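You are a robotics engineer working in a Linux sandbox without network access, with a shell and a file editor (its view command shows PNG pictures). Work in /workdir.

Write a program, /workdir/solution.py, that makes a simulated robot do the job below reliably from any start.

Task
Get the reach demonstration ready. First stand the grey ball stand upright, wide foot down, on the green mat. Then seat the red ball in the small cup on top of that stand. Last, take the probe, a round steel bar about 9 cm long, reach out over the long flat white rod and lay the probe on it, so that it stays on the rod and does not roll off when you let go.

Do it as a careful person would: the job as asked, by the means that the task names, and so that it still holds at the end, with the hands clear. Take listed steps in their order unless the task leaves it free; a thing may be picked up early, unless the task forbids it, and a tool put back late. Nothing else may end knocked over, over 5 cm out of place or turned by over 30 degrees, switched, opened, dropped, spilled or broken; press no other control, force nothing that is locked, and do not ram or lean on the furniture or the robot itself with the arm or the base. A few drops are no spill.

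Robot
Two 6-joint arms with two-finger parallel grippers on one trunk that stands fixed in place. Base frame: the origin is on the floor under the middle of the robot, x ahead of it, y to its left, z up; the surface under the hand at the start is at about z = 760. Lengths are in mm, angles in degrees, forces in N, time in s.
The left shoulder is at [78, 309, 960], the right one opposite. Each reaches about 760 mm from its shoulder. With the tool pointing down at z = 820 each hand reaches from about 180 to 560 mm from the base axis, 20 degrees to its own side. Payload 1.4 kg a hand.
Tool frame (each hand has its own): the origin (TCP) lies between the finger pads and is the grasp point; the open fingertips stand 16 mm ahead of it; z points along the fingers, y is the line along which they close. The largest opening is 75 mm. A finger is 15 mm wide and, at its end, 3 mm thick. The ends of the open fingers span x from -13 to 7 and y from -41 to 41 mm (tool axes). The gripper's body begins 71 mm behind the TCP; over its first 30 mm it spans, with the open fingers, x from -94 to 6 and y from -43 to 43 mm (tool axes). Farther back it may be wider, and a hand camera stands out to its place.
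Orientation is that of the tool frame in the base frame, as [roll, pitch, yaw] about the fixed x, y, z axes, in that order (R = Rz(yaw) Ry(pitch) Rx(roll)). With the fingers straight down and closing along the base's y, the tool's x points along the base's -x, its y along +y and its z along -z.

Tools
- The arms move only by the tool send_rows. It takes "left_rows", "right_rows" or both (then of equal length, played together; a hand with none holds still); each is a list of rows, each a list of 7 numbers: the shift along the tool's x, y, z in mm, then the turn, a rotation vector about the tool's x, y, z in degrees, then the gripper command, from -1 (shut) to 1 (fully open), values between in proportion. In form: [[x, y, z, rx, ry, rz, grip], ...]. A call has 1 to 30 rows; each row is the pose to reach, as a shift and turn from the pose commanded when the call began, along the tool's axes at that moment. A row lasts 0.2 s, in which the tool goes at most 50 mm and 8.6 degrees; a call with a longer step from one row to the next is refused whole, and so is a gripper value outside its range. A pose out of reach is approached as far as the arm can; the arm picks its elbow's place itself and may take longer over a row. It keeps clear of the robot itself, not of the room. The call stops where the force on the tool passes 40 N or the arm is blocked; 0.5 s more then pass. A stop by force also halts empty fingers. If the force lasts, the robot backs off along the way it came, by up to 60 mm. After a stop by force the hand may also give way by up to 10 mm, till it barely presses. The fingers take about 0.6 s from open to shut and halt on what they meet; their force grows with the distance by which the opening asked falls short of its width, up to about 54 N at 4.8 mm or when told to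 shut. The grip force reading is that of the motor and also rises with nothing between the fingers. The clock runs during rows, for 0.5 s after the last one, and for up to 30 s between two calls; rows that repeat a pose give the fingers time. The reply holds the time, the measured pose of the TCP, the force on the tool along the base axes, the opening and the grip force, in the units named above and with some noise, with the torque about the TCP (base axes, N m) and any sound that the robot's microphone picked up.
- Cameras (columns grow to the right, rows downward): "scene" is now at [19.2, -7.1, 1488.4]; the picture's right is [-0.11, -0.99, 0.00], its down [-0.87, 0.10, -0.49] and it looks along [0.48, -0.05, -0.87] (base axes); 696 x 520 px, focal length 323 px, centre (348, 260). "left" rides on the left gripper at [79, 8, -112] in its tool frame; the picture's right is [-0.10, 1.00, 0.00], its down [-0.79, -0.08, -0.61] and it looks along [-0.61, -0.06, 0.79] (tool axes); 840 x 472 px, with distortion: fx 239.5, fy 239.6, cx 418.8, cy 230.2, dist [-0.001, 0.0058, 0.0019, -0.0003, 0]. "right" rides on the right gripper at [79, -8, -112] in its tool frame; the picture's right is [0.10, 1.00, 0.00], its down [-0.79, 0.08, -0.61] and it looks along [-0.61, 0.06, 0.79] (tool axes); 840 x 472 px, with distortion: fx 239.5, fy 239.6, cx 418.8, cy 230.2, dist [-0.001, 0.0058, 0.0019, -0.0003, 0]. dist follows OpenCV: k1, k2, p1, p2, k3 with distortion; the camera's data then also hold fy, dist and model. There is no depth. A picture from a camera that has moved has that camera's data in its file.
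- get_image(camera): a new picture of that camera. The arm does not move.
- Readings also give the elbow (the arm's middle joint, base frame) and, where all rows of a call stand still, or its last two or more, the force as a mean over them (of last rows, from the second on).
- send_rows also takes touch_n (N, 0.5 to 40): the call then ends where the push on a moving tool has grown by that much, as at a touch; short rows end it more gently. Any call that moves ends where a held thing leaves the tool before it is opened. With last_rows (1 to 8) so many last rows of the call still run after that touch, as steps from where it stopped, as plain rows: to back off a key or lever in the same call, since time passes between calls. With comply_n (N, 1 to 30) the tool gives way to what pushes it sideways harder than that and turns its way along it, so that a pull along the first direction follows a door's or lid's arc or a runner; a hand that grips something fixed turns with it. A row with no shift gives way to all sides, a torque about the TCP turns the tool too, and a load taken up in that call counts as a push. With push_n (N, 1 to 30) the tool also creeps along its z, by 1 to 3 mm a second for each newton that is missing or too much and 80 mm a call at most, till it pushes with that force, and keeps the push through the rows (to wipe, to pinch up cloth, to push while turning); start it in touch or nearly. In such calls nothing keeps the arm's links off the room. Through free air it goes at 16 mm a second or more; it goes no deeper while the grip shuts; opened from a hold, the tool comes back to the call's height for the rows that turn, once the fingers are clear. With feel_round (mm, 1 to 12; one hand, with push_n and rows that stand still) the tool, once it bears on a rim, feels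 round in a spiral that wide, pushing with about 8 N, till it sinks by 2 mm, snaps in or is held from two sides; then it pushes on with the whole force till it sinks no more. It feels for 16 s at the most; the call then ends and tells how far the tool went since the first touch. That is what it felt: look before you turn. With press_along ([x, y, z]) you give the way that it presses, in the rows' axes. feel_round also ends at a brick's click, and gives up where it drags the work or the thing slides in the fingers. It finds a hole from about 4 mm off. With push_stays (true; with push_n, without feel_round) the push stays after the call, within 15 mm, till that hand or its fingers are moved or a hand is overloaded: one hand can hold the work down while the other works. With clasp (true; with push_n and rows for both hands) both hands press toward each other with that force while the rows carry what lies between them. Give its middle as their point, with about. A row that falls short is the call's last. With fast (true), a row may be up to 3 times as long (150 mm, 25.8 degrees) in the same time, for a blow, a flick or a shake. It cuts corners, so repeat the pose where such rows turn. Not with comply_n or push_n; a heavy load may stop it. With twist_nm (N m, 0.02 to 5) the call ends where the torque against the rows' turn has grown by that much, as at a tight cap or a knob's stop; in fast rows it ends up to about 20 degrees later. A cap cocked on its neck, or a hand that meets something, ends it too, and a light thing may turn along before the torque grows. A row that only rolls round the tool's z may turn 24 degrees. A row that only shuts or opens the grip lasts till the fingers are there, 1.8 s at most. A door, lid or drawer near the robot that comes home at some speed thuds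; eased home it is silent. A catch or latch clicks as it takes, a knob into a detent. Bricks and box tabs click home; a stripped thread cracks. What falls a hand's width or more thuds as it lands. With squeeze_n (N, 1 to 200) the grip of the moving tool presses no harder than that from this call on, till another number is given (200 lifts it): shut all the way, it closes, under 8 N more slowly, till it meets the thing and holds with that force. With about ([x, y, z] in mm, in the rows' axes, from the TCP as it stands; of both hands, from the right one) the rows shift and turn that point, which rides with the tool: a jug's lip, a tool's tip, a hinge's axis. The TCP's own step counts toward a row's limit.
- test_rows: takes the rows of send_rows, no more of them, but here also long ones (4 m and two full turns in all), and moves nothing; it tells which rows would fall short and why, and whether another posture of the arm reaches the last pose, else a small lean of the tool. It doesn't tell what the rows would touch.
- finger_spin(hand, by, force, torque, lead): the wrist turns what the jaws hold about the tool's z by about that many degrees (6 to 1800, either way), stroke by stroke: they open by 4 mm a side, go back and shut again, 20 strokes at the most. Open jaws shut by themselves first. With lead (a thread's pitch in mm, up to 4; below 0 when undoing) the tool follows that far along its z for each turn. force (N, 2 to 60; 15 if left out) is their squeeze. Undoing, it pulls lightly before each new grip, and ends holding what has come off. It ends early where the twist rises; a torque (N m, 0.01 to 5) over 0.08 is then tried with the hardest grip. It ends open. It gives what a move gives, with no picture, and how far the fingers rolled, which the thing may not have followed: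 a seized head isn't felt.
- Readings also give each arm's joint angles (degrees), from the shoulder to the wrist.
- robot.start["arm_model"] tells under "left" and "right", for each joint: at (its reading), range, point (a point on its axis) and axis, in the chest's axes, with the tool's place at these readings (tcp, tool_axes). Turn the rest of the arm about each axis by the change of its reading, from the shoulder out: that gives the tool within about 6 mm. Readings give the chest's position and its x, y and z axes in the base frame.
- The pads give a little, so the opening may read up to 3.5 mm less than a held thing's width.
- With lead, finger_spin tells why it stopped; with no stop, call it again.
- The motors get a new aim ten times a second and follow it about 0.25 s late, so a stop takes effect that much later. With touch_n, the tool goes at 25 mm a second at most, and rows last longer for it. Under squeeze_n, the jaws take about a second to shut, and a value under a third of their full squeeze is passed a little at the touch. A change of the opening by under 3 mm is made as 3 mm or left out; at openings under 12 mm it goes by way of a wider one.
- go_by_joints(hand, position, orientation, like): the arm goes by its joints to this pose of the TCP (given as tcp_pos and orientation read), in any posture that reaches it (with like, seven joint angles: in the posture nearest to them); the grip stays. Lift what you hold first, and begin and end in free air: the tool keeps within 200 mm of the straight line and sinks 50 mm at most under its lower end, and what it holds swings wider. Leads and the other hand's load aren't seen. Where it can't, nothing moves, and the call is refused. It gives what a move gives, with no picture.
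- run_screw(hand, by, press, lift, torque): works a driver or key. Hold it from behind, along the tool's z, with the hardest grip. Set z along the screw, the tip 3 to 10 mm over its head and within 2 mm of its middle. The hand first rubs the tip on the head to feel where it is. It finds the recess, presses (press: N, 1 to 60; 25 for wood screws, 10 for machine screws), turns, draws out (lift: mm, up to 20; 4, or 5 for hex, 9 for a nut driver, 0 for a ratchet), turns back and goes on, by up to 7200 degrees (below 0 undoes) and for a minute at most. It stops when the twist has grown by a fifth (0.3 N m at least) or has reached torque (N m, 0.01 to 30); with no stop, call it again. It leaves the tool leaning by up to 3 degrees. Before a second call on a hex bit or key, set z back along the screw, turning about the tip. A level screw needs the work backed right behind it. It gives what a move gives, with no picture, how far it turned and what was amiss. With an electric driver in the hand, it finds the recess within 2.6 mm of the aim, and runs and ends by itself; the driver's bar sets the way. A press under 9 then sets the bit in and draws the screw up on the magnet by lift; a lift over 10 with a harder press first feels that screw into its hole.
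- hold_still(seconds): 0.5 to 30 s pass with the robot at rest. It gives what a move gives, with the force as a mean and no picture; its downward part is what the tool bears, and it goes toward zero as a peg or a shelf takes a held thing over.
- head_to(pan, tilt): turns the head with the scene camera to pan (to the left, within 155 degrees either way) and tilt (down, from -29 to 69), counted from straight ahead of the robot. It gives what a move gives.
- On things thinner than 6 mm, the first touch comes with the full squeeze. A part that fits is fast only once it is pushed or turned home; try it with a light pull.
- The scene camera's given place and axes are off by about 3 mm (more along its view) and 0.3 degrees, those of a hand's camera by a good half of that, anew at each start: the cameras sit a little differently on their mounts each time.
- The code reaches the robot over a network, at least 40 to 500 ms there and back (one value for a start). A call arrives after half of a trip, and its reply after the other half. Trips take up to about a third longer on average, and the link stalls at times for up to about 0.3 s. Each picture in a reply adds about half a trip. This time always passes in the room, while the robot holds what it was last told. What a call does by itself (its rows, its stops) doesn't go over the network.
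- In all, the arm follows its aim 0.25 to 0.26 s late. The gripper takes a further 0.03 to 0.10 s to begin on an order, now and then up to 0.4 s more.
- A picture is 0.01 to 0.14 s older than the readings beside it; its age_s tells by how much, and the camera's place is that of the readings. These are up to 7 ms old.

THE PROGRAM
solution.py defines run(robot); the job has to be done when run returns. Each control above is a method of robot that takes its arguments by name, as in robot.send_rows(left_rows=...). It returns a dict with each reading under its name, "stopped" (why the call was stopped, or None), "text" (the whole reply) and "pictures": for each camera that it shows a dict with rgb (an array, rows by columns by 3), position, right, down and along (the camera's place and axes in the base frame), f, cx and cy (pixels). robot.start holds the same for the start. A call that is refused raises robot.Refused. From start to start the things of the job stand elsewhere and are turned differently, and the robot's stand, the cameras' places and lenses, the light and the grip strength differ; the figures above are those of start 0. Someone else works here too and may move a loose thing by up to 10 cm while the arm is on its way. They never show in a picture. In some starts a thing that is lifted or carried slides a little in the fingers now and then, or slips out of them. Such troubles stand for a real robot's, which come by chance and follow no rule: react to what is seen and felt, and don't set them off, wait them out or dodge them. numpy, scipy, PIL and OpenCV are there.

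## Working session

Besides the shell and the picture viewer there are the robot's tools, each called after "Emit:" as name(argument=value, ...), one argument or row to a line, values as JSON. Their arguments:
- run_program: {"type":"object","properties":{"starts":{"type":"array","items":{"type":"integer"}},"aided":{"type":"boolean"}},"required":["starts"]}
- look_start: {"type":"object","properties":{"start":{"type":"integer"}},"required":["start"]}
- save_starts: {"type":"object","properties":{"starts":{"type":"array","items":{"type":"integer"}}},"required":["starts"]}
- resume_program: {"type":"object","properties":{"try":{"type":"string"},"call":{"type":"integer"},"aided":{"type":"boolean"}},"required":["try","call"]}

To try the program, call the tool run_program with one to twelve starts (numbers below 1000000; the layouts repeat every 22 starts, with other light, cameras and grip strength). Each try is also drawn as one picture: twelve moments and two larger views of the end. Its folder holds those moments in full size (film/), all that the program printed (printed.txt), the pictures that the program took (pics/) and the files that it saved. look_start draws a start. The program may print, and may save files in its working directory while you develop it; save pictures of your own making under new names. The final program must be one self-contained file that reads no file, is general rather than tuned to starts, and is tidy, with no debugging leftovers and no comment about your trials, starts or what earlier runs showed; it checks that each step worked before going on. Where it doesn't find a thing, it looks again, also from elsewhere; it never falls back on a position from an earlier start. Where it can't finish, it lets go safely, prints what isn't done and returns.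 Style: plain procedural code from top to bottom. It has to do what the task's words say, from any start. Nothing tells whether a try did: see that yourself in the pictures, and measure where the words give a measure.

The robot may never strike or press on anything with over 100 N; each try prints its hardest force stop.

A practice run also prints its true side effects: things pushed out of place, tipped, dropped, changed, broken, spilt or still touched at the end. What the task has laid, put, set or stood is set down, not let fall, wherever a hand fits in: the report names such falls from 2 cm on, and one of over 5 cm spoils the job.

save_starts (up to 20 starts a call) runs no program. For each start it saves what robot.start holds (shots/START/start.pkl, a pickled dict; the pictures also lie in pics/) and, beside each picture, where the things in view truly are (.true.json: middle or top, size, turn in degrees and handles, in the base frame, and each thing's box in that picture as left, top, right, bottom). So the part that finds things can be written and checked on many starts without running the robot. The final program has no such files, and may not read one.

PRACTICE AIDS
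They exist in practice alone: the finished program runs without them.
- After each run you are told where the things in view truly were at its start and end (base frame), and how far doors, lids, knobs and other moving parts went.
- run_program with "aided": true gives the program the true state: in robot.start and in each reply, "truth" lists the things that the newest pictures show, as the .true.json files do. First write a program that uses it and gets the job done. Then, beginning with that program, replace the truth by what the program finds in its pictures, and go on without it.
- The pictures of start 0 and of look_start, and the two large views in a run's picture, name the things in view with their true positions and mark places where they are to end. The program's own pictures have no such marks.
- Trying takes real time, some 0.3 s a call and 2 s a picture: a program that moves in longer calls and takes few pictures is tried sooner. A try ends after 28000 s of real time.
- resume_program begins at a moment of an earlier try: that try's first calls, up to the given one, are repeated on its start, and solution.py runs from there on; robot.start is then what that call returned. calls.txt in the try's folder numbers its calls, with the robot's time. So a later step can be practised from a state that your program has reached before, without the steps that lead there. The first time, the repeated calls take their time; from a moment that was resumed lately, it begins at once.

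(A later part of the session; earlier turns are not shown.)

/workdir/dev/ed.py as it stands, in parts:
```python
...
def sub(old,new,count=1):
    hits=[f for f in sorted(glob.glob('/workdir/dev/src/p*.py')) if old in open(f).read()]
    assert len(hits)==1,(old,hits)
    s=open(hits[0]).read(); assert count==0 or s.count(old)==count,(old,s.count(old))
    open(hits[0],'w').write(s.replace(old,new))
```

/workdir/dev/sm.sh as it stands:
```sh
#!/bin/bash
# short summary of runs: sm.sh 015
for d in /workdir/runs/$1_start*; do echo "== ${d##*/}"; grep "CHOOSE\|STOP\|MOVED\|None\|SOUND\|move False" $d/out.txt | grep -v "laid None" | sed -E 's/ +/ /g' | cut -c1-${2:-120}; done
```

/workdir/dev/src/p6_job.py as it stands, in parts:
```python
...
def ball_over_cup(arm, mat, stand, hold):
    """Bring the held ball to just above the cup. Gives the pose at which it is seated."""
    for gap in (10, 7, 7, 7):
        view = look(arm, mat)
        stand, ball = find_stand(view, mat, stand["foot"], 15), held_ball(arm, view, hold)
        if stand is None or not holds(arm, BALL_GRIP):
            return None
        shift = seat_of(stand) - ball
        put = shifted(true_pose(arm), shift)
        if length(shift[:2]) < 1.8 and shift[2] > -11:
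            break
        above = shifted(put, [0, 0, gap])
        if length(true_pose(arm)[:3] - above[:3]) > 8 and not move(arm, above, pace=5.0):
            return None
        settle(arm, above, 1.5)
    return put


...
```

```bash
cd /workdir/dev; cat mk.sh; cat hack2.py; cat hack.py; ./sm.sh 019 | head -80; grep -n "HACK" ../runs/019_*/out.txt
```

```text
#!/bin/bash
cd /workdir/dev; cat src/p*.py > ../solution.py; [ "$1" = final ] || cat wrap.py >> ../solution.py; python -c "import ast;ast.parse(open('/workdir/solution.py').read())" && wc ../solution.py

# ================= DEV: where is the stand after each sub-step of the release =================
def _peek(arm, tag):
    arm["robot"].get_image(camera=arm["hand"]); _VIEWS.pop()
    p = true_pose(arm)
    _log("PEEK", tag, _tr("grey ball stand"), _T["grey ball stand"].get("tilt"), "ball", _tr("red ball"), "tcp", p[:4], arm["width"])
_put0 = put_down
def put_down(arm, pose, grip):
    if grip is not BALL_GRIP: return _put0(arm, pose, grip)
    above, below = shifted(pose, [0, 0, 7]), shifted(pose, [0, 0, -grip["press"]])
    if length(true_pose(arm)[:3] - above[:3]) > 5:
        move(arm, above, pace=6.0)
    settle(arm, above, 2); _peek(arm, "above")
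    move(arm, below, pace=3.0); _peek(arm, "down ")
    settle(arm, below, grip["press"] + 1.5, tries=2); _peek(arm, "settl")
    set_opening(arm, grip["width"] + grip["release"]); _peek(arm, "open ")
    move(arm, drawn_back(true_pose(arm), 68), pace=20.0); _peek(arm, "back ")

# ================= DEV: recovery test, lets each thing go once on its way =================
_H = {"done": set(), "armed": None, "rng": None}
_HACK = "stand,ball,probe"
_carry0, _drive0 = carry, drive
def carry(arm, room, goal, grip, load):
    name = {24: "stand", 25: "ball", 16: "probe"}[grip["width"]]
    if _H["rng"] is None: _H["rng"] = np.random.default_rng(int(abs(arm["joints"]).sum() * 1000))
    if name in _HACK and name not in _H["done"]:
        _H["done"].add(name); _H["armed"] = [name, grip, 0]
    r = _carry0(arm, room, goal, grip, load); _H["armed"] = None
    return r
def drive(arm, commands):
    if _H["armed"]:
        _H["armed"][2] += 1
        if _H["armed"][2] == 2:
            name, grip, _ = _H["armed"]; _H["armed"] = None
            P = forward(arm["hand"], np.array(commands))[0]
            low = np.flatnonzero(P[:, 2] < P[0, 2] + 14).max()
            d = np.cumsum(np.r_[0, length(np.diff(P[:low + 1], axis=0))])
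            share = _H["rng"].uniform(0.55 if name == "probe" else 0.2, 0.97)
            k = max(int(np.searchsorted(d, share * d[-1])) - 1, 1)
            hand = arm["hand"]
            first = max(k - 24, 0)
            if first: _drive0(arm, commands[:first])
            part = np.array([arm["command"]] + list(commands[first:k + 2]))
            place, axes, _ = forward(hand, part)
            turns = Rotation.from_matrix(axes[0].T @ axes[1:]).as_rotvec(degrees=True)
            g = np.full(len(turns), -1.0); g[-2:] = 2 * (grip["width"] + 5) / 75 - 1
            rows = np.c_[(place[1:] - place[0]) @ axes[0], turns, g]
            reply = arm["robot"].send_rows(**{hand + "_rows": rows.tolist()}); read(arm, reply); arm["command"] = part[-1]
            _drive0(arm, [arm["command"]])
            _log("HACK", name, round(share, 2), true_pose(arm), arm["width"])
            return False
    return _drive0(arm, commands)
== 019_start34
 65.7 CHOOSE left [386.5 152. 805.8 -30. 5. 0. ] [467.8 106.1 808.2 -30. 5. 0. ]
 100.0 CHOOSE left [464. -53.8 783.9 -45. 20. 0. ] [465.2 109. 841.7 -45. 10. 0. ]
 140.2 CHOOSE right [ 509.4 -210.8 775.5 350. 5. 0. ] [268.2 -89. 779.5 106. 5. 0. ]
 171.0 move False [268.2 -89. 809.4 106. 4.7 0. ] miss [15. -1.7 -0.6] w 0.0
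== 019_start47
 94.4 CHOOSE left [437.1 152.2 806.7 -30. 15. 0. ] [507.5 67.8 808.9 -30. 15. 0. ]
 138.3 CHOOSE left [563. -49.6 783.6 -30. 35. 0. ] [506.4 68.4 842. -15. 15. 0. ]
 179.2 stand#31 None
 212.9 CHOOSE right [570.9 -54.9 783.9 30. 30. 0. ] [511.5 36.2 842.1 30. 30. 0. ]
 273.4 CHOOSE right [ 494.5 -184.6 777.6 20. 5. 8. ] [ 259.1 -120.3 779.5 95.2 5. 0. ]
 309.3 move False [ 259.1 -120.3 813.5 95.2 5.2 0. ] miss [15.2 0.6 -1.4] w 0.0
 321.4 CHOOSE left [ 337.9 -109.4 776. 270. 10. 0. ] [ 260.6 -150.8 780. 275.6 10. 0. ]
== 019_start51
 86.4 CHOOSE left [440.2 294. 806.5 0. 10. 0. ] [509.6 158.2 808.6 -15. 10. 0. ]
 93.0 stand#26 None
 100.0 CHOOSE left [441.4 370.3 805.6 15. 10. 0. ] [512.8 159.3 808.6 0. 10. 0. ]
 133.0 CHOOSE left [606.6 270.2 784. -15. 25. 0. ] [509.6 161.1 842.1 -45. 20. 0. ]
 180.7 CHOOSE right [536.3 -58.5 777.6 120. 5. -8. ] [354.2 46.7 779.5 92.8 5. 0. ]
 208.4 STOP send_rows stopped in row 7 right hand: the held thing left the tool; the commanded pose is now the measured 
 208.4 move False [530.8 -56.7 806.6 113.9 4.9 -7.2] miss [-1.9 -0.5 -6.1] w 0.0
 220.9 CHOOSE left [544.1 -42.2 777.2 294. 35. 4. ] [351. 112.9 780.1 272.8 35. 0. ]
 251.1 STOP send_rows stopped in row 17 left hand: the held thing left the tool; the commanded pose is now the measured 
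 251.1 move False [351. 112.9 811.7 272.8 34.9 0. ] miss [ 49.9 -40.4 -4.4] w 0.0
 262.1 CHOOSE left [426.9 62.3 775. 282. 0. 0. ] [351.2 107.3 779. 272.8 0. 0. ]
== 019_start52
 57.2 CHOOSE left [384.6 297.9 806.9 0. 20. 0. ] [564.1 253.6 809.1 0. 20. 0. ]
 95.3 CHOOSE left [449.1 226.5 782.5 -15. 0. 0. ] [559.3 253.2 842.2 -15. 25. 0. ]
 143.8 CHOOSE right [551.5 -80.8 777.6 110. 5. -8. ] [294.5 103.3 779.5 84.4 5. 0. ]
 177.6 move False [294.5 103.3 810. 84.4 4.9 0. ] miss [ 33.3 -14.1 -3.6] w 0.0
 187.8 CHOOSE right [357.3 76. 776. 88. 10. 0. ] [297.4 132.4 780. 84.4 10. 0. ]
== 019_start53
 121.2 CHOOSE left [385. 46.9 806.4 -30. 10. 0. ] [466.4 53.4 808.6 -30. 10. 0. ]
 159.2 CHOOSE right [567.5 -22.4 783.9 30. 30. 0. ] [462. 52.4 842.2 30. 25. 0. ]
 228.3 CHOOSE right [ 593.8 -275. 777.5 30. 20. -4. ] [ 277. -138.3 780.4 82. 20. 0. ]
 263.7 move False [ 277. -138.3 811.2 82. 19.3 0. ] miss [49.9 0.7 -2. ] w 0.0
 275.2 CHOOSE right [ 335.6 -133.7 775. 70. 0. 0. ] [ 268.9 -195.9 779. 82. 0. 0. ]
 299.9 CHOOSE right [353.6 -55.1 775. 70. 0. 0. ] [ 273. -166.2 779. 82. 0. 0. ]
== 019_start54
 78.9 CHOOSE left [389.5 202.8 806.7 -15. 15. 0. ] [552. 148.1 808.9 -15. 15. 0. ]
 117.0 CHOOSE left [549.4 13.5 784. -30. 25. 0. ] [545.9 151.9 842. -30. 15. 0. ]
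 181.1 CHOOSE right [ 492.1 -203.5 775.5 336. 5. 0. ] [292.1 -30.5 779.5 96. 5. 0. ]
 214.3 move False [292.1 -30.5 809.9 96. 4.5 0. ] miss [12.8 -6.4 -0.4] w 0.0
../runs/019_start34/out.txt:94: 171.0 HACK probe 0.93 [283.2 -90.6 808.8  98.6   4.8  -0. ] 0.0
../runs/019_start47/out.txt:143: 309.3 HACK probe 0.92 [ 274.3 -119.7  812.1   90.6    5.2    0.5] 0.0
../runs/019_start52/out.txt:95: 177.6 HACK probe 0.87 [327.8  89.2 806.4  87.5   4.6  -0.5] 0.0
../runs/019_start53/out.txt:98: 263.7 HACK probe 0.86 [ 326.8 -137.6  809.2   73.3   19.3   -0.5] 0.0
../runs/019_start54/out.txt:102: 214.3 HACK probe 0.93 [304.9 -36.8 809.5  88.6   4.7   0.1] 0.0
```

```bash
cd /workdir; sed -n '96,200p' runs/019_start53/out.txt | cut -c1-220; ls runs/019_start53 runs/019_start53/film | head -40
```

```text
 254.6   open 0 -> 14.8 [ 592.3 -276.1  778.8   28.5   19.3   -3. ]
 256.7   move True [ 592.3 -276.1  806.8   28.5   19.3   -3. ] miss [-3.3 -0.  -9. ] w 14.8
 263.7 HACK probe 0.86 [ 326.8 -137.6  809.2   73.3   19.3   -0.5] 0.0
 263.7   move False [ 277.  -138.3  811.2   82.    19.3    0. ] miss [49.9  0.7 -2. ] w 0.0
 271.9   open 75.0 -> 74.8 [ 264.1 -175.8  997.8   31.    -0.6   -0.1]
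 275.2 mat [635.1 -40.8 763. ] 0.13 True off [-0.9 -0.8  0. ]
 275.2  stand#44 [471.4  55.2 763. ] lean [0. 0.] vs [ 5.3 -0.   0. ]
 275.2  seated True
 275.2  rod#44 [ 268.9 -195.9  766. ] 82.0 0.85 vs [-6.7 -2.2] 0.0
 275.2  laid False
 275.2  probe#44 [ 335.6 -133.7  768. ] 70.0 0.56 vs [-0.4 -3.9  0. ] 1.0
 275.2 CHOOSE right [ 335.6 -133.7  775.    70.     0.     0. ] [ 268.9 -195.9  779.    82.     0.     0. ]
 283.9   move True [ 335.6 -133.7  865.    70.     0.     0. ] miss [-0.5  0.9 -1.2] w 74.8
 285.1   open 40 -> 39.9 [ 335.8 -132.1  863.    70.1   -0.2    0. ]
 285.1 look#45 right True err [-0.6  3.5  1.5  0.7 -3.  -1.4 -0.2] sd [0.3 0.3 0.7] at [ 335.6 -125.8  858.9   70.1   -0.6   -1. ]
 285.1  probe#45 [ 336.  -132.6  768. ] 70.0 0.68 vs [-0.  -2.8  0. ] 1.0
 288.4   move True [ 336.  -132.6  820.    70.     0.     0. ] miss [-0.9 -1.7  0.1] w 39.9
 288.4   settle True miss [-0.9 -1.7  0.1] lead [-0.4  1.2  0.1 -1.1  1.3  1.3]
 288.4 look#46 right True err [-0.8  3.7  1.4  0.9 -3.1 -1.6 -0.1] sd [0.3 0.3 0.5] at [ 334.9 -134.1  820.    70.1   -0.2   -0.1]
 288.4  probe#46 [ 297.9 -163.2  768. ] 78.0 0.26 vs [ -55.1 -111.4    0. ] 9.0
 296.6   open 75.0 -> 74.8 [ 265.9 -174.9 1000.6   31.1    0.2    0.2]
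 299.9 mat [635.1 -40.8 763. ] 0.13 True off [-0.9 -0.8  0. ]
 299.9  stand#47 [471.4  55.2 763. ] lean [0. 0.] vs [ 5.3 -0.   0. ]
 299.9  seated True
 299.9  rod#47 [ 268.9 -195.9  766. ] 82.0 0.85 vs [-6.7 -2.2] 0.0
 299.9  laid False
 299.9  probe#47 [353.6 -55.1 768. ] 70.0 0.58 vs [ 0.5 -3.3  0. ] 1.0
 299.9 CHOOSE right [353.6 -55.1 775.   70.    0.    0. ] [ 273.  -166.2  779.    82.     0.     0. ]
 308.0   move True [353.6 -55.1 865.   70.    0.    0. ] miss [-1.2  0.8 -1.2] w 74.8
 309.2   open 40 -> 39.9 [352.9 -53.9 863.7  70.1  -0.    0.1]
 309.2 look#48 right True err [-0.9  4.6  0.2  0.8 -2.8 -1.7 -0.3] sd [0.2 0.3 0.4] at [352.8 -53.  862.5  69.8  -0.3   0.1]
 309.2  probe#48 [354. -54. 768.] 70.0 0.7 vs [ 0.9 -2.2  0. ] 1.0
 312.8   move True [354. -54. 820.  70.   0.   0.] miss [-1.1 -0.7 -2.1] w 39.9
 312.8   settle True miss [-1.1 -0.7 -2.1] lead [-0.6  0.9 -0.3  0.9  0.2  1. ]
 312.8 look#49 right True err [-1.6  5.4  0.2  0.9 -2.9 -1.7 -0.2] sd [0.2 0.2 0.3] at [352.3 -53.9 817.9  70.2  -0.    0.2]
 312.8  probe#49 [353.8 -52.7 768. ] 66.0 0.69 vs [ 0.8 -0.9  0. ] -3.0
 316.5   move True [353.8 -52.7 775.   66.    0.    0. ] miss [-2.6 -1.4  2.4] w 39.9
 324.8   settle False miss [-2.5 -1.7  2.4] lead [-2.   2.7  3.1 -8.1  1.   1.9]
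 326.4   open 0 -> 15.0 [353.2 -55.  777.2  66.1  -0.5   0. ]
 328.6   move True [353.2 -55.  805.2  66.1  -0.5   0. ] miss [-0.5 -2.9 -4.5] w 15.0
 332.6   move True [ 273.  -166.2  809.2   82.    -0.5    0. ] miss [-0.7 -1.  -0.4] w 15.0
 332.6 look#50 right True err [-1.5  3.9  1.4  0.9 -3.1 -1.6 -0.2] sd [0.5 0.5 0.7] at [ 272.5 -168.7  810.    81.7   -0.3    0. ]
 332.6  rims#50 [ 270.3 -200.9  768. ] 82.0 0.93 vs [-2.  -0.1] 0.0
 335.1   move True [ 275.1 -166.5  796.2   82.    -0.5    0. ] miss [-3.2 -1.4 -3.7] w 15.0
 337.9   settle True miss [0.4 0.8 0.5] lead [ 0.4 -1.2 -1.   2.2 -1.7  0.7]
 337.9 look#51 right True err [-0.7  3.1  1.2  0.8 -3.1 -1.6 -0.2] sd [0.4 0.4 0.6] at [ 276.3 -166.5  796.5   82.    -0.3   -0.2]
 337.9  rims#51 [ 270.3 -200.9  768. ] 82.0 0.92 vs [-2.  -0.1] 0.0
 339.8   move True [ 275.1 -166.5  796.2   82.    -0.5    0. ] miss [0.7 1.1 0.6] w 15.0
 339.8   settle True miss [0.7 1.1 0.6] lead [ 0.4 -0.1 -1.1  2.  -0.8 -0.9]
 341.4   move True [ 275.1 -166.5  788.2   82.    -0.5    0. ] miss [-2.3 -1.7 -2.3] w 15.0
 342.8   settle True miss [-1.2 -1.1 -0.2] lead [-0.7 -1.  -0.8 -0.1  0.1  1.4]
 344.8   move True [ 275.1 -166.5  778.2   82.    -0.5    0. ] miss [-2.9 -1.3  0.7] w 15.0
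 344.8   settle True miss [-2.9 -1.3  0.7] lead [ 0.4  1.4 -0.  -2.7 -0.6  1.2]
 346.0   open 23 -> 22.9 [ 272.7 -168.3  778.9   82.3   -1.     0.2]
 349.4   move True [ 273.3 -166.7  868.8   82.3   -1.     0.2] miss [-0.7 -0.5  0.5] w 22.9
 354.3   open 75.0 -> 75.0 [ 265.1 -173.8 1001.6   31.5    0.1    0.1]
 357.6 mat [635.1 -40.9 763. ] 0.13 True off [-0.9 -0.9  0. ]
 357.6  stand#52 [471.4  55.2 763. ] lean [0. 0.] vs [5.3 0.  0. ]
 357.6  seated True
 357.6  rod#52 [ 265.9 -208.1  766. ] 82.0 0.52 vs [ 5.5 -1.4] 1.0
 357.6  laid True
runs/019_start53:
calls.txt
film
film.png
out.txt
pics
printed.txt
solution.py
views.pkl

runs/019_start53/film:
00_0s.png
01_13s.png
02_37s.png
03_60s.png
04_84s.png
05_107s.png
06_146s.png
07_177s.png
08_220s.png
09_270s.png
10_316s.png
11_358s.png
```

```bash
cd /workdir/dev; cat src/p2_vision.py
```

```text
# ---------------------------------------------------------------- pictures

def make_view(picture):
    """An undistorted picture, scaled so that the table is about 1 in every colour, and its camera."""
    lens = np.array([[picture["f"], 0, picture["cx"]], [0, picture.get("fy", picture["f"]), picture["cy"]], [0, 0, 1]])
    distortion = np.array(picture.get("dist", np.zeros(5)), float)
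    rgb = np.asarray(picture["rgb"], np.float32)
    seen = cv2.undistort(np.ones(rgb.shape[:2], np.float32), lens, distortion) > 0.99
    rgb = cv2.GaussianBlur(cv2.undistort(rgb, lens, distortion), (0, 0), 0.6)
    level = rgb.min(2)
    low, high = np.percentile(level, [70, 90])
    rgb /= rgb[(level >= low) & (level <= high)].mean(0) + 1
    u, _, v = np.linalg.svd(np.array([picture["right"], picture["down"], picture["along"]], float).T)
    r, g, b = cv2.split(cv2.GaussianBlur(rgb, (0, 0), 1))
    return {"rgb": rgb, "lens": lens, "axes": u @ v, "eye": np.array(picture["position"], float),
            "seen": ndimage.binary_erosion(seen, iterations=3).astype(np.float32),
            "green": (g - r > 0.25 * (g + r + 0.07)) & (g > 0.6 * b)}


def project(view, points):
    """The pixels at which these points show."""
    local = (points - view["eye"]) @ view["axes"]
    return (local / np.maximum(local[..., 2:], 1)) @ view["lens"][:2].T


def rays(view, pixels):
    """Directions, in the camera's axes, in which these pixels look."""
    return np.concatenate([pixels, np.ones(pixels.shape[:-1] + (1,))], -1) @ np.linalg.inv(view["lens"]).T


def paint(image, view, ends, radius, value):
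    """Paint over the part of the image that shows a round-ended bar between two points."""
    a, b = np.round(project(view, np.array(ends))).astype(int).tolist()
    depth = np.mean((ends - view["eye"]) @ view["axes"][:, 2])
    cv2.line(image, a, b, value, int(2 * radius * view["lens"][0, 0] / max(depth, 100)) + 4)


def on_plane(view, pixels, z):
    """The points at that height which these pixels show."""
    way = rays(view, pixels) @ view["axes"].T
    return view["eye"] + way * (z - view["eye"][2]) / np.minimum(way[..., 2:], -1e-3)


def sample(image, pixels):
    """The image's values at these sub-pixel places."""
    flat = pixels.reshape(-1, 2)
    values = ndimage.map_coordinates(image, [flat[:, 1], flat[:, 0]], order=1, prefilter=False)
    return values.reshape(pixels.shape[:-1])


def slopes(image, blur):
    """The blurred image's rise along its rows and along its columns."""
    return [ndimage.gaussian_filter(image, blur, order=order) for order in ((0, 1), (1, 0))]


def from_above(view, image, centre, yaw, half, step):
    """The image laid on the level plane through centre, with its columns running along yaw."""
    count = np.round(np.array(half) / step).astype(int)
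    along, across = step * toward(yaw), step * toward(yaw + 90)
    corner = centre - count[0] * along - count[1] * across
    warp = view["lens"] @ view["axes"].T @ np.stack([along, across, corner - view["eye"]], 1)
    size = tuple(int(n) for n in 2 * count + 1)
    flat = cv2.warpPerspective(image, warp, size, flags=cv2.INTER_LINEAR | cv2.WARP_INVERSE_MAP)
    flat[np.add.outer(warp[2, 1] * np.arange(size[1]), warp[2, 0] * np.arange(size[0])) + warp[2, 2] < 1] = 0
    return flat, lambda row, column: corner + column * along + row * across


def box_mean(image, step, size, offset=(0, 0)):
    """For each cell of a view from above, the mean over a box of that size at that offset from it."""
    cells = tuple(2 * int(s / step / 2) + 1 for s in size)
    shift = np.float32([[1, 0, -offset[0] / step], [0, 1, -offset[1] / step]])
    return cv2.warpAffine(cv2.blur(image, cells), shift, image.shape[1::-1])


def outline(mask, image):
    """Sub-pixel edge points round a mask, their outward normals and the image's value just outside."""
    mask = mask.astype(np.uint8)
    rows, columns = np.nonzero(mask - cv2.erode(mask, np.ones((3, 3), np.uint8)))
    normals = -np.stack([s[rows, columns] for s in slopes(mask.astype(np.float32), 2)], 1)
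    normals /= length(normals)[:, None] + 1e-9
    points = np.stack([columns, rows], 1).astype(float)
    offsets = np.arange(-2.5, 5.1, 0.5)
    profile = sample(image, points[:, None] + offsets[:, None] * normals[:, None])
    rise = np.maximum(np.diff(profile), 0) ** 3 + 1e-12
    middle = rise @ (offsets[1:] - 0.25) / rise.sum(1)
    return points + middle[:, None] * normals, normals, profile[:, -1]


# ---------------------------------------------------------------- the mat

def in_frame(thing, points):
    """Points in the own axes of the mat or the rod: along its length, and across."""
    return ((points - thing["centre"]) @ turn("z", thing["yaw"]))[..., :2]


def inside_mat(mat, points):
    """How far points lie inside the mat's edge."""
    return (MAT_HALF - np.abs(in_frame(mat, points))).min(-1)


def mat_edges(view):
    """Pixels where the mat borders on the bright table, and their outward normals."""
    green = cv2.morphologyEx(view["green"].astype(np.uint8), cv2.MORPH_OPEN, np.ones((3, 3), np.uint8))
    points, normals, outside = outline(green, view["rgb"][..., 0])
    keep = (outside > 0.5) & (sample(view["seen"], points) > 0.99)
    return points[keep], normals[keep]


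def grid_lines(view):
    """Pixels on the mat's bright grid lines, and their normals."""
    image = np.log(view["rgb"][..., 1] + view["rgb"][..., 2] + 0.1)
    dx, dy = slopes(image, 0.9)
    xx, xy, yy = (ndimage.gaussian_filter(image, 0.9, order=order) for order in ((0, 2), (1, 1), (2, 0)))
    spread = np.hypot((xx - yy) / 2, xy)
    curve = (xx + yy) / 2 - spread
    angle = (np.arctan2(2 * xy, xx - yy) + np.pi) / 2
    shift = (dx * np.cos(angle) + dy * np.sin(angle)) / np.maximum(-curve, 1e-6)
    inner = cv2.erode(view["green"].astype(np.uint8), np.ones((5, 5), np.uint8)) * view["seen"] > 0
    ridge = (curve < -0.013) & (np.abs(shift) < 0.55) & (np.abs(curve + 2 * spread) < -0.35 * curve)
    rows, columns = np.nonzero(inner & ridge)
    normals = np.stack([np.cos(angle[rows, columns]), np.sin(angle[rows, columns])], 1)
    return np.stack([columns, rows], 1) + normals * shift[rows, columns, None], normals


def find_mat(view):
    """The mat in a scene picture. Unless its "whole" is set, too little was in view for more than a guess."""
    count, labels, stats, _ = cv2.connectedComponentsWithStats(view["green"].astype(np.uint8))
    if count < 2 or stats[1:, cv2.CC_STAT_AREA].max() < 500:
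        return None
    rows, columns = np.nonzero(labels == 1 + stats[1:, cv2.CC_STAT_AREA].argmax())
    area = on_plane(view, np.stack([columns, rows], 1).astype(float), MAT_Z)
    centre, size, yaw = cv2.minAreaRect(area[:, :2].astype(np.float32))
    mat = guess = {"centre": np.r_[centre, MAT_Z], "yaw": yaw + 90 * (size[0] < size[1]), "whole": False}
    edge = on_plane(view, mat_edges(view)[0], MAT_Z)
    for tolerance in (15, 8, 5, 5):
        local = in_frame(mat, edge)
        beyond = np.abs(local) - MAT_HALF
        side, gap = beyond.argmax(1), beyond.max(1)
        normal = np.sign(local) * np.eye(2)[side]
        near = np.abs(gap) < tolerance
        slope = np.c_[normal, local[:, 0] * normal[:, 1] - local[:, 1] * normal[:, 0], np.ones(len(gap))]
        dx, dy, spin, _ = np.linalg.lstsq(slope[near], gap[near], rcond=None)[0]
        centre = mat["centre"] + turn("z", mat["yaw"]) @ [dx, dy, 0]
        mat = {"centre": centre, "yaw": mat["yaw"] + np.degrees(spin), "whole": True}
    sides = [(near & (normal @ way > 0)).sum() for way in ([1, 0], [-1, 0], [0, 1], [0, -1])]
    misfit = max(np.abs(np.sort(size) - 2 * np.sort(MAT_HALF)).max(), length(mat["centre"] - guess["centre"]))
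    return mat if sorted(sides)[1] > 30 and misfit < 30 else guess


# ---------------------------------------------------------------- the other things

def red_balls(view):
    """Centre of every round red patch, placed by the ball's known size."""
    r, g, b = cv2.split(view["rgb"])
    redness = r - np.maximum(g, b)
    red = (redness > 0.4 * r + 0.04) & (g < 1.6 * b + 0.1) & (b < 1.6 * g + 0.1)
    _, labels, stats, _ = cv2.connectedComponentsWithStats(red.astype(np.uint8))
    balls = []
    for k in 1 + np.flatnonzero(stats[1:, cv2.CC_STAT_AREA] >= 20):
        left, top, width, height, _ = stats[k]
        left, top = max(left - 8, 0), max(top - 8, 0)
        window = np.s_[top:top + height + 16, left:left + width + 16]
        points = outline(ndimage.binary_fill_holes(labels[window] == k), -redness[window])[0] + [left, top]
        ways = rays(view, points)
        ways /= length(ways)[:, None]
        weight = 1e-3 + sample(view["seen"], points)
        for tolerance in (3, 2, 1, 0.6, 0.6, 0.6):
            axis = np.linalg.lstsq(ways * weight[:, None], weight, rcond=None)[0]
            radius = np.arccos(min(1 / length(axis), 1 - 1e-6))
            gap = (np.arccos(np.clip(ways @ axis / length(axis), -1, 1)) - radius) * view["lens"][0, 0]
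            weight = (1e-3 + sample(view["seen"], points)) / (1 + (np.minimum(gap, 0) / tolerance) ** 2)
        if np.mean(np.abs(gap) < 1) > 0.4:
            balls.append(view["eye"] + view["axes"] @ axis / length(axis) * BALL_R / np.sin(radius))
    return balls


def find_ball(view, mat, near, within):
    """The red ball that lies on the mat or the table closest to that place."""
    found = []
    for centre in red_balls(view):
        way = centre - view["eye"]
        lying = on_plane(view, project(view, centre), MAT_Z + BALL_R)
        if inside_mat(mat, lying) < 0:
            lying = on_plane(view, project(view, centre), TABLE_Z + BALL_R)
        if abs(length(lying - view["eye"]) / length(way) - 1) < 0.06 + length(way) / 5000:
            found.append(lying)
    found = [ball for ball in found if length(ball - near) < within]
    return {"centre": min(found, key=lambda ball: length(ball - near))} if found else None


def edge_match(view, slope, points, outward, faint):
    """How well the picture's edges run along these outline points: 1 for all, 0 for none."""
    pixels = project(view, points)
    tangent = project(view, points + outward) - pixels
    tangent /= length(tangent)[..., None] + 1e-9
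    dx, dy = sample(slope[0], pixels), sample(slope[1], pixels)
    along = dx * tangent[..., 0] + dy * tangent[..., 1]
    match = (dx ** 2 + dy ** 2 - 2 * along ** 2) / (dx ** 2 + dy ** 2 + faint ** 2)
    return (match * sample(view["seen"], pixels)).mean(-1)


def stand_match(view, slope, feet, tops, faint):
    """Edge match of stands with their foot's and their rim's centre at these places."""
    ring = toward(np.arange(0, 360, 18))
    runs = ring @ turn("z", 90).T
    axis = tops - feet
    side = np.cross(axis, feet - view["eye"])
    side *= COLUMN_R / length(side)[:, None]
    column = np.stack([feet + h * axis + s * side for h in (0.45, 0.6, 0.75, 0.9) for s in (-1, 1)], 1)
    return (0.5 * edge_match(view, slope, feet[:, None] + FOOT_R * ring + [0, 0, 2], runs, faint)
            + 0.3 * edge_match(view, slope, tops[:, None] + COLUMN_R * ring, runs, faint)
            + 0.2 * edge_match(view, slope, column, axis[:, None] / STAND_H, faint))


def square(half, step):
    """Level offsets that fill a square."""
    x, y = np.meshgrid(*2 * [np.arange(-half, half + step / 2, step)])
    return np.stack([x.ravel(), y.ravel(), 0 * x.ravel()], 1)


def find_stand(view, mat, near, within):
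    """The upright stand near that place: the centres of its foot, of its rim and of where it is gripped."""
    r, g, b = cv2.split(view["rgb"])
    grey = ((r > 0.12) & (r < 0.75) & (g < 1.4 * r + 0.02) & (b > 0.95 * r) & (b < 1.7 * r + 0.02)) * view["seen"]
    level = np.log(r + 0.25)
    upright = np.array([0, 0, STAND_H])
    feet = near + square(within, 3)
    feet[:, 2] = TABLE_Z + (MAT_Z - TABLE_Z) * np.clip(inside_mat(mat, feet) / FOOT_R / 2 + 0.7, 0, 1)
    feet = feet[sample(grey, project(view, feet + upright / 2)) > 0.5]
    inner = np.r_[18 * toward(np.arange(0, 360, 45)) + [0, 0, 5], np.outer([0.3, 0.5, 0.7, 0.8], upright)]
    filled = sample(grey, project(view, feet[:, None] + inner)).mean(1)
    feet, filled = feet[filled > 0.6], filled[filled > 0.6]
    if not len(feet):
        return None
    blur = max(1.0, 2 * view["lens"][0, 0] / length(near - view["eye"]))
    foot = feet[np.argmax(filled * stand_match(view, slopes(level, blur), feet, feet + upright, 0.05 / blur))]
    top, slope = foot + upright, slopes(level, 0.8)
    for step in (1.2, 0.4):
        tries = square(3 * step, step)
        shift = tries[np.argmax(stand_match(view, slope, foot + tries, top + tries, 0.08))]
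        foot, top = foot + shift, top + shift
        if abs(inside_mat(mat, foot)) < FOOT_R + 8:
            top = top + tries[np.argmax(stand_match(view, slope, foot + 0 * tries, top + tries, 0.08))]
            foot = foot + tries[np.argmax(stand_match(view, slope, foot + tries, top + 0 * tries, 0.08))]
    score = stand_match(view, slope, foot[None], top[None], 0.03)[0]
    return {"foot": foot, "top": top, "centre": foot + 0.72 * (top - foot)} if score > 0.4 else None


def bends(level, step, blur):
    """Second derivatives of a view from above, along its rows and across them, per square mm."""
    return [ndimage.gaussian_filter(level, blur / step, order=order) / step ** 2 for order in ((0, 2), (2, 0))]


def probe_match(flat, step):
    """Views from above in which a short thin bar along the rows stands out from quiet surroundings."""
    level, barred, seen = cv2.split(flat)
    along, across = (cv2.GaussianBlur(bend ** 2, (0, 0), 1.5 / step)
                     for bend in bends(level, step, max(1.2, 0.7 * step)))
    busy = (along + across) / (along + across + 0.008 ** 2)
    lengthwise = across / (2 * along + across + 0.008 ** 2)
    smooth, gauge = cv2.GaussianBlur(level, (0, 0), 1 / step), np.ones((2 * int(14.5 / step) + 1, 1), np.uint8)
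    relief = cv2.morphologyEx(smooth, cv2.MORPH_CLOSE, gauge) - cv2.morphologyEx(smooth, cv2.MORPH_OPEN, gauge)
    thin = relief ** 2 / (relief ** 2 + 0.09 ** 2)

    def mean(image, size, offset, unseen):
        return box_mean(image * seen + unseen * (1 - seen), step, size, offset)

    body = np.minimum(*(mean(lengthwise * thin - 2 * barred, (44, 16), (s, 0), 0.2) for s in (-23, 23)))
    whole = mean(busy * thin, (92, 18), (0, 0), 0.2)
    beside = sum(mean(busy + 1.5 * barred, (88, 8), (0, s), 0.2) for s in (-18, 18))
    beyond = sum(mean(busy, (10, 16), (s, 0), 0.2) for s in (-60, 60))
    return (body + whole) / 2 - 0.3 * beside - 0.25 * beyond


def rims_match(flat, step):
    """Views from above in which two thin bright ridges run along the rows, as far apart as the rod's rims."""
    level, _, seen = cv2.split(flat)
    ridge = np.tanh(-bends(level, step, 1.0)[1] / 0.05) * seen
    left, right = (box_mean(ridge, step, (80, 0), (0, s)) for s in (-19, 19))
    return (np.minimum(left, right) + left + right) / 3


def rod_match(flat, step):
    """Views from above in which two thin lines along the rows enclose a plain strip, whiter than the table."""
    level, white, seen = cv2.split(flat)
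    piece = 2 * ROD_HALF - 14
    dy = box_mean(slopes(level, 1.2 / step)[1] / step, step, (30, 0))
    line = dy ** 2 / (dy ** 2 + 0.006 ** 2) * seen
    rims = np.minimum(*(box_mean(line, step, (piece, 7), (0, s)) for s in (-19, 19)))
    strip = box_mean(white * seen * (1 - line), step, (piece, 18))
    beside = sum(box_mean(line, step, (piece, 10), (0, s)) for s in (-34, 34))
    lighter = box_mean(level, step, (10, 18)) - np.maximum(*(box_mean(level, step, (10, 8), (0, s)) for s in (-32, 32)))
    return (rims - 0.25 * beside + 0.4 * box_mean(np.tanh(lighter / 0.04) * seen, step, (piece, 0))) * strip


def best_bar(view, layers, match, near, half, step, yaws):
    """The place and yaw, first coarsely and then finely, at which a match function is highest."""
    yaw_step = yaws[1] - yaws[0]
    for _ in range(2):
        tries = []
        for yaw in yaws:
            flat, place = from_above(view, layers, near, yaw, np.add(half[0], half[1]), step)
            score = match(flat, step)
            border = np.round(np.array(half[1]) / step).astype(int)
            score = score[border[1]:-border[1], border[0]:-border[0]]
            row, column = np.unravel_index(score.argmax(), score.shape)
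            tries.append({"score": score.max(), "centre": place(row + border[1], column + border[0]), "yaw": yaw})
        best = max(tries, key=lambda bar: bar["score"])
        near, half, step = best["centre"], (np.minimum(half[0], (12, 6)), half[1]), step / 2
        yaws = best["yaw"] + yaw_step * np.linspace(-0.8, 0.8, 9)
    return best


def bar_layers(view):
    """The logarithm of the red, where no probe can be (black, base plate, out of reach), and what is seen."""
    ground = on_plane(view, np.moveaxis(np.indices(view["seen"].shape)[::-1], 0, -1).astype(float), TABLE_Z)[..., :2]
    far = np.minimum(*(length(ground - arm_base(hand)[:2]) for hand in SIDE)) > 780
    barred = far | (np.abs(ground) < PLATE_HALF).all(-1) | ((view["rgb"].max(2) < 0.22) & ~view["green"])
    layers = [np.log(view["rgb"][..., 0] + 0.25), barred, cv2.erode(view["seen"], np.ones((7, 7)))]
    return np.dstack(layers).astype(np.float32)


def find_probe(view, mat, near, within):
    """The centre and yaw of the probe near that place. A wide search has to be surer of it."""
    step, least = (1.2, 0.13) if within < 100 else (2.0, 0.27)
    ground = MAT_Z if inside_mat(mat, near) > within else TABLE_Z
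    near, yaws = np.r_[near[:2], ground + PROBE_R], np.arange(0, 180, 10)
    probe = best_bar(view, bar_layers(view), probe_match, near, ((within, within), (70, 32)), step, yaws)
    return probe if probe["score"] > least else None


def laid_probe(view, rod):
    """The probe, if it lies along the rod: the strip between the rims is dark for just its length."""
    centre = np.r_[rod["centre"][:2], ROD_FLOOR_Z + PROBE_R / 2]
    flat, place = from_above(view, bar_layers(view), centre, rod["yaw"], (ROD_HALF + 40, 12), 2.0)
    level = flat[..., 0].mean(0, keepdims=True)
    middle = np.maximum(*(box_mean(level, 2.0, (26, 0), (s, 0)) for s in (-26, 26)))
    ends = np.minimum(*(box_mean(level, 2.0, (16, 0), (s, 0)) for s in (-62, 62)))
    darker = (ends - np.maximum(middle, box_mean(level, 2.0, (26, 0))))[0, 40:-40]
    return {"centre": place(6, 40 + darker.argmax()), "yaw": rod["yaw"]} if darker.max() > 0.13 else None


def find_rod(view, near):
    """The centre and yaw of the rod."""
    grey = view["rgb"].mean(2)
    layers = np.dstack([np.log(grey + 0.05), grey > 0.55, cv2.erode(view["seen"], np.ones((5, 5)))]).astype(np.float32)
    near, yaws = np.r_[near[:2], ROD_TOP_Z - 2], np.arange(0, 180, 2)
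    rod = best_bar(view, layers, rod_match, near, ((350, 350), (ROD_HALF, 45)), 2.5, yaws)
    return rod if rod["score"] > 0.2 else None


def find_rims(view, near, yaw):
    """The middle line of the rod, seen from close by, about that place and yaw."""
    near, yaws = np.r_[near[:2], ROD_TOP_Z], yaw + np.arange(-6, 7, 1.5)
    rims = best_bar(view, bar_layers(view), rims_match, near, ((1, 22), (45, 25)), 0.7, yaws)
    return rims if rims["score"] > 0.5 else None
```

```bash
cd /workdir/dev; cat src/p3_arm.py; cat wrap.py
```

```text
# ---------------------------------------------------------------- where a hand truly is

def new_arm(robot, hand):
    """What is known of an arm. Its "error" is a shift of the TCP and turns about four joint axes."""
    arm = {"robot": robot, "hand": hand, "grip": 1.0, "error": np.zeros(7), "mount": np.zeros(3),
           "doubt": np.diag(np.r_[3 * [8.0], 4 * [3.0]] ** 2), "fitted_at": np.zeros(3), "tried": []}
    read(arm, robot.start)
    arm["command"] = arm["joints"]
    return arm


def read(arm, reply):
    """Take over the arm's readings from a reply."""
    hand = arm["hand"]
    axes = Rotation.from_euler("xyz", reply[hand + "_orientation"], degrees=True).as_matrix()
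    arm["joints"] = inverse(hand, np.array(reply[hand + "_tcp_pos"], float), axes)
    arm["width"], arm["elbow"] = reply[hand + "_width"], np.array(reply[hand + "_elbow"], float)


def twist(hand, joints, error):
    """The rotation that takes the tool from its read orientation to its true one."""
    axes = forward(hand, joints)[2][..., [0, 3, 4, 5], :]
    rotation = Rotation.from_rotvec((error[3:] @ axes).reshape(-1, 3), degrees=True)
    return rotation.as_matrix().reshape(axes.shape[:-2] + (3, 3))


def true_pose(arm):
    """The hand's read pose, corrected by the arm's error."""
    place, axes, _ = forward(arm["hand"], arm["joints"])
    return pose_from(place + arm["error"][:3], twist(arm["hand"], arm["joints"], arm["error"]) @ axes)


def joints_for(arm, poses):
    """The joint readings at which the hand truly has these poses."""
    place, axes = poses[..., :3] - arm["error"][:3], tool_axes(poses)
    joints = inverse(arm["hand"], place, axes)
    for _ in range(2):
        joints = inverse(arm["hand"], place, np.swapaxes(twist(arm["hand"], joints, arm["error"]), -1, -2) @ axes)
    return joints


def corrected(arm, view, error):
    """The view with its camera moved from the read pose by that error."""
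    place, axes, _ = forward(arm["hand"], arm["joints"])
    rotation = twist(arm["hand"], arm["joints"], error)
    lever = view["eye"] - place + axes @ arm["mount"]
    return dict(view, eye=place + error[:3] + rotation @ lever, axes=rotation @ view["axes"])


def line_gaps(view, mat, pixels, axis, value):
    """Pixels' distances from the lines on which a mat coordinate has a value, and those lines' normals."""
    plane = np.c_[turn("z", mat["yaw"])[:, :2], mat["centre"] - view["eye"]]
    back = np.linalg.inv(view["lens"] @ view["axes"].T @ plane)
    lines = back[axis] - value[..., None] * back[2]
    lines /= length(lines[..., :2])[..., None]
    return (pixels * lines[..., :2]).sum(-1) + lines[..., 2], lines[..., :2]


def nearest_edges(view, mat, pixels, normals):
    """For each pixel, the mat's edge that it lies on. An edge that faces the camera shows its lower rim."""
    axis, sign = np.array([0, 0, 1, 1]), np.array([1, -1, 1, -1])
    outside = np.maximum(sign * in_frame(mat, view["eye"])[axis] - MAT_HALF[axis], 0)
    value = sign * (MAT_HALF[axis] + outside * (MAT_Z - TABLE_Z) / (view["eye"][2] - TABLE_Z))
    gaps, ways = line_gaps(view, mat, pixels[:, None], axis, value)
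    gaps = np.where(sign * (normals @ ways.T) > 0.93, np.abs(gaps), np.inf)
    side = gaps.argmin(1)
    keep = gaps.min(1) < 60
    return pixels[keep], axis[side[keep]], value[side[keep]]


def nearest_grid(view, mat, pixels, normals):
    """For each pixel, the grid line that it lies on, where the lines are far enough apart to tell."""
    here = in_frame(mat, on_plane(view, pixels, MAT_Z))
    runs = in_frame(mat, on_plane(view, pixels + normals[:, ::-1] * [1, -1], MAT_Z)) - here
    axis = np.abs(runs).argmin(1)
    coordinate = np.take_along_axis(here, axis[:, None], 1)[:, 0]
    value = (np.round(coordinate / GRID_PITCH - GRID_PHASE[axis]) + GRID_PHASE[axis]) * GRID_PITCH
    spacing = np.abs(line_gaps(view, mat, pixels, axis, coordinate + GRID_PITCH)[0])
    keep = (np.abs(runs).min(1) < 0.2 * length(runs)) & (spacing > 4.5)
    return pixels[keep], axis[keep], value[keep]


def fit_step(arm, view, mat, error, firmness, groups):
    """One robust Gauss-Newton step. A group is matched lines, their tolerance and their total weight."""
    pull = firmness @ (arm["error"] - error)
    cameras = [corrected(arm, view, error + nudge) for nudge in np.r_[np.zeros((1, 7)), 0.01 * np.eye(7)]]
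    for lines, tolerance, worth in groups:
        gaps = np.array([line_gaps(camera, mat, *lines)[0] for camera in cameras])
        slope = (gaps[1:] - gaps[0]) / 0.01
        weight = worth / (gaps.shape[1] + 200) / (1 + (gaps[0] / tolerance) ** 2) ** 2
        firmness = firmness + (slope * weight) @ slope.T
        pull = pull - (slope * weight) @ gaps[0]
    return error + np.linalg.solve(firmness, pull), firmness


def share_within(view, mat, lines, tolerance):
    """The share of matched pixels that lie that near their lines; a few pixels count for little."""
    return (np.abs(line_gaps(view, mat, *lines)[0]) < tolerance).sum() / (len(lines[0]) + 30)


def fit_to_mat(arm, view, mat):
    """Correct the arm's error by the mat's edges and then by its grid. Tells whether the mat fitted."""
    place = forward(arm["hand"], arm["joints"])[0]
    drift = min(0.25 + length(place - arm["fitted_at"]) / 200, 1)
    arm["doubt"] = arm["doubt"] + np.diag((drift * np.r_[3 * [4.0], 4 * [0.4]]) ** 2)
    arm["fitted_at"] = place
    prior, error = np.linalg.inv(arm["doubt"]), arm["error"]
    edges, grid = mat_edges(view), grid_lines(view)
    for tolerance in (40, 20, 10, 6, 4, 3, 2, 2, 2):
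        lines = nearest_edges(corrected(arm, view, error), mat, *edges)
        error, firmness = fit_step(arm, view, mat, error, prior, [(lines, tolerance, 20)])
    if share_within(corrected(arm, view, error), mat, lines, 2.5) < 0.6:
        return False
    finer = error
    for tolerance in (3, 2, 1.5, 1, 0.7, 0.5, 0.5):
        cells = nearest_grid(corrected(arm, view, finer), mat, *grid)
        finer, firmer = fit_step(arm, view, mat, finer, prior, [(lines, 2, 20), (cells, tolerance, 300)])
    camera = corrected(arm, view, finer)
    if share_within(camera, mat, cells, 0.6) > 0.65 and share_within(camera, mat, lines, 2.5) > 0.6:
        error, firmness = finer, firmer
    arm["error"], arm["doubt"] = error, np.linalg.inv(firmness)
    return True


def mask_gripper(arm, view):
    """Take the hand's own fingers and body out of what its camera sees."""
    place, axes, _ = forward(arm["hand"], arm["joints"])
    finger = FINGER_HULL + [0, arm["width"] / 2, 0]
    for part in (finger, finger * [1, -1, 1], BODY_HULL):
        pixels = project(view, place + (part - arm["mount"]) @ axes.T)
        cv2.fillConvexPoly(view["seen"], cv2.convexHull(np.round(pixels).astype(np.int32)), 0)


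def mask_arms(arms, view):
    """The view without the parts in which the arms may show."""
    seen = view["seen"].copy()
    for arm in arms:
        base, (place, axes, _) = arm_base(arm["hand"]), forward(arm["hand"], arm["joints"])
        joints = [np.r_[base[:2], TABLE_Z], base, arm["elbow"], place - axes @ WRIST_TO_TCP, place]
        for ends in zip(joints, joints[1:]):
            paint(seen, view, ends, 55, 0)
    return dict(view, seen=seen)


def take_picture(robot, camera):
    """A view from that camera, at the place that the robot gives for it."""
    return make_view(robot.get_image(camera=camera)["pictures"][camera])


def look(arm, mat):
    """A picture from the hand's camera, with that camera's true place. Its "fitted" tells whether the mat was used."""
    view = take_picture(arm["robot"], arm["hand"])
    mask_gripper(arm, view)
    fitted = fit_to_mat(arm, view, mat)
    return dict(corrected(arm, view, arm["error"]), fitted=fitted)


def fingertip(arm, view, side):
    """The direction, in the tool's axes, in which an open fingertip shows against a plain bright ground."""
    place, axes, _ = forward(arm["hand"], arm["joints"])
    guess = project(view, place + axes @ (TIP_CORNER * [1, side, 1]))
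    patch = cv2.getRectSubPix(view["rgb"][..., 0].copy(), (37, 37), tuple(guess.tolist()))
    patch = cv2.resize(patch, None, fx=4, fy=4, interpolation=cv2.INTER_CUBIC)
    bright, dark = np.median(patch), np.percentile(patch[-20:], 10)
    rows, columns = np.nonzero(patch < (bright + dark) / 2)
    if bright < max(0.5, 1.7 * dark) or not 20 < rows.min() < 115:
        return None
    apex = np.array([columns[rows < rows.min() + 6].mean(), rows.min()])
    y, x = np.indices(patch.shape)
    ground = np.abs(x - apex[0]) > 22 + 0.9 * (y - apex[1]) - 100 * (y < apex[1] - 10)
    if patch[ground & (y < apex[1] + 36)].min() < 0.75 * bright:
        return None
    return rays(view, guess + (apex - 73.5) / 4) @ view["axes"].T @ axes


def find_mount(arm, view, tips):
    """How far the camera sits from its given place on the hand, judged by the directions of both fingertips."""
    place, axes, _ = forward(arm["hand"], arm["joints"])
    across = {side: np.eye(3) - np.outer(way, way) / (way @ way) for side, way in tips.items()}
    miss = [across[side] @ (TIP_CORNER * [1, side, 1] - (view["eye"] - place) @ axes) for side in tips]
    return np.linalg.solve(sum(across.values()) + 0.005 * np.eye(3), sum(miss))




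# ================= DEV =================
import pickle as _pk, traceback as _tb, time as _time
np.set_printoptions(precision=1, suppress=True, linewidth=200)
_OUT, _VIEWS, _T, _S = [], [], {}, {"t": 0, "depth": 0}
def _log(*a): _OUT.append(f"{_S['t']:6.1f} " + " ".join(str(x) for x in a))
def _tr(n): return np.array(_T[n]["centre"], float) if n in _T else np.full(3, np.nan)
class _Spy:
    def __init__(s, r):
        s._r, s.start, s.Refused = r, r.start, r.Refused
        for t in r.start.get("truth", []): _T[t["name"]] = t
    def __getattr__(s, n):
        f = getattr(s._r, n)
        def g(**k):
            r = f(**k)
            _S["t"] = r.get("time", _S["t"])
            for t in r.get("truth", []):
                o = _T.get(t["name"])
                if o and "centre" in t and length(np.subtract(o["centre"], t["centre"])) > 2.5 and t["name"] in ("white rod", "green grid mat"): _log("MOVED", t["name"], o["centre"], t["centre"])
                _T[t["name"]] = t
            if r.get("stopped"): _log("STOP", n, r["stopped"], r.get("left_width"), r.get("right_width"))
            if "hear" in r.get("text", "") or "sound" in r.get("text", ""): _log("SOUND", [l for l in r["text"].splitlines() if "hear" in l or "sound" in l][0][:100])
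            if n == "get_image":
                p = dict(r["pictures"][k["camera"]]); p["rgb"] = cv2.imencode(".png", np.ascontiguousarray(p["rgb"]))[1]
                _VIEWS.append({"cam": k["camera"], "pic": p, "r": _S.get("r"), "t": _S["t"], "truth": {a: b for a, b in _T.items() if "key" not in a}})
            elif "left_tcp_pos" in r: _S["r"] = {a: b for a, b in r.items() if a not in ("pictures", "truth", "text")}
            return r
        return g
def _wrap(name, after):
    f = globals()[name]
    def g(*a, **k):
        r = f(*a, **k); after(r, *a, **k); return r
    globals()[name] = g
def _look(r, arm, mat):
    _VIEWS[-1].update(eye=r["eye"], axes=r["axes"], arm={k: v for k, v in arm.items() if k != "robot"}, mat=mat)
    _log(f"look#{len(_VIEWS)-1}", arm["hand"], r["fitted"], "err", arm["error"], "sd", np.sqrt(np.diag(arm["doubt"]))[:3], "at", true_pose(arm))
_wrap("look", _look)
def _off(): return _S.get("off", np.zeros(3))
def _mat(r, v):
    if r:
        if "green grid mat" in _T: _S["off"] = (r["centre"] - _tr("green grid mat")) * [1, 1, 0]
        _log("mat", r["centre"], round(r["yaw"], 2), r["whole"], "off", _off())
_wrap("find_mat", _mat)
_wrap("find_mount", lambda r, arm, *a: _log("mount", arm["hand"], r))
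_wrap("find_stand", lambda r, *a: _log(f" stand#{len(_VIEWS)-1}", r and (r["foot"], "lean", (r["top"] - r["foot"])[:2], "vs", (r["foot"] + r["top"]) / 2 - _off() - _tr("grey ball stand"))))
_wrap("find_ball", lambda r, *a: _log(f" ball#{len(_VIEWS)-1}", r and (r["centre"], "vs", r["centre"] - _off() - _tr("red ball"))))
_wrap("seated_ball", lambda r, *a: _log(" seated", bool(r)))
_wrap("held_ball", lambda r, arm, v, h: _log(" held", h, None if r is None else (in_hand(arm, r), "vs", r - _off() - _tr("red ball"))))
_wrap("find_probe", lambda r, *a: _log(f" probe#{len(_VIEWS)-1}", r and (r["centre"], round(r["yaw"], 1), round(r["score"], 2), "vs", r["centre"] - _off() - _tr("steel probe"), round(wrap(r["yaw"] - _T.get("steel probe", {}).get("yaw", np.nan), 180), 1))))
_wrap("find_rod", lambda r, *a: _log(f" rod#{len(_VIEWS)-1}", r and (r["centre"], round(r["yaw"], 1), round(r["score"], 2), "vs", in_frame(r, _tr("white rod") + _off()), round(wrap(r["yaw"] - _T.get("white rod", {}).get("yaw", np.nan), 180), 1))))
_wrap("find_rims", lambda r, *a: _log(f" rims#{len(_VIEWS)-1}", r and (r["centre"], round(r["yaw"], 1), round(r["score"], 2), "vs", in_frame(r, _tr("white rod") + _off()), round(wrap(r["yaw"] - _T.get("white rod", {}).get("yaw", np.nan), 180), 1))))
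_wrap("laid_probe", lambda r, *a: _log(" laid", bool(r)))
_wrap("move", lambda r, arm, *p, **k: _log("  move", r, p[-1], "miss", (true_pose(arm) - p[-1])[:3], "w", arm["width"]) if not r or p[-1][2] < 880 else None)
_wrap("settle", lambda r, arm, p, *a, **k: _log("  settle", r, "miss", (true_pose(arm) - p)[:3], "lead", np.round((arm["command"] - arm["joints"]) / JOINT_FRICTION, 1)))
_wrap("set_opening", lambda r, arm, w: _log("  open", w, "->", arm["width"], true_pose(arm)))
_wrap("choose", lambda r, *a: _log("CHOOSE", r[0] and r[0]["hand"], r[1], r[2]))
_run = run
def run(robot):
    try: _run(_Spy(robot))
    except Exception: print(_tb.format_exc()[-900:])
    print("t", _S["t"], "pics", len(_VIEWS), "tries", sum("CHOOSE" in l for l in _OUT), "stops", sum("STOP" in l for l in _OUT))
    import re
    open("out.txt", "w").write(re.sub(r"array\(|np\.float\d+\(|[(),']", "", "\n".join(_OUT))); _pk.dump(_VIEWS, open("views.pkl", "wb"))
```

```bash
cd /workdir/dev; cp -r src src_bak_019; cat ed.py; python - <<'E'
from ed import sub
sub('src/p6_job.py', '''    """Bring the held ball to just above the cup. Gives the pose at which it is seated."""''',
 '''    """Bring the held ball to just above the cup. Gives the pose for letting go, the fingertips just clear of the rim."""''') if False else None
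E
grep -n "def sub" -A12 ed.py
```

```text
import glob
def sub(old,new,count=1):
    hits=[f for f in sorted(glob.glob('/workdir/dev/src/p*.py')) if old in open(f).read()]
    assert len(hits)==1,(old,hits)
    s=open(hits[0]).read(); assert count==0 or s.count(old)==count,(old,s.count(old))
    open(hits[0],'w').write(s.replace(old,new))
2:def sub(old,new,count=1):
3-    hits=[f for f in sorted(glob.glob('/workdir/dev/src/p*.py')) if old in open(f).read()]
4-    assert len(hits)==1,(old,hits)
5-    s=open(hits[0]).read(); assert count==0 or s.count(old)==count,(old,s.count(old))
6-    open(hits[0],'w').write(s.replace(old,new))
```

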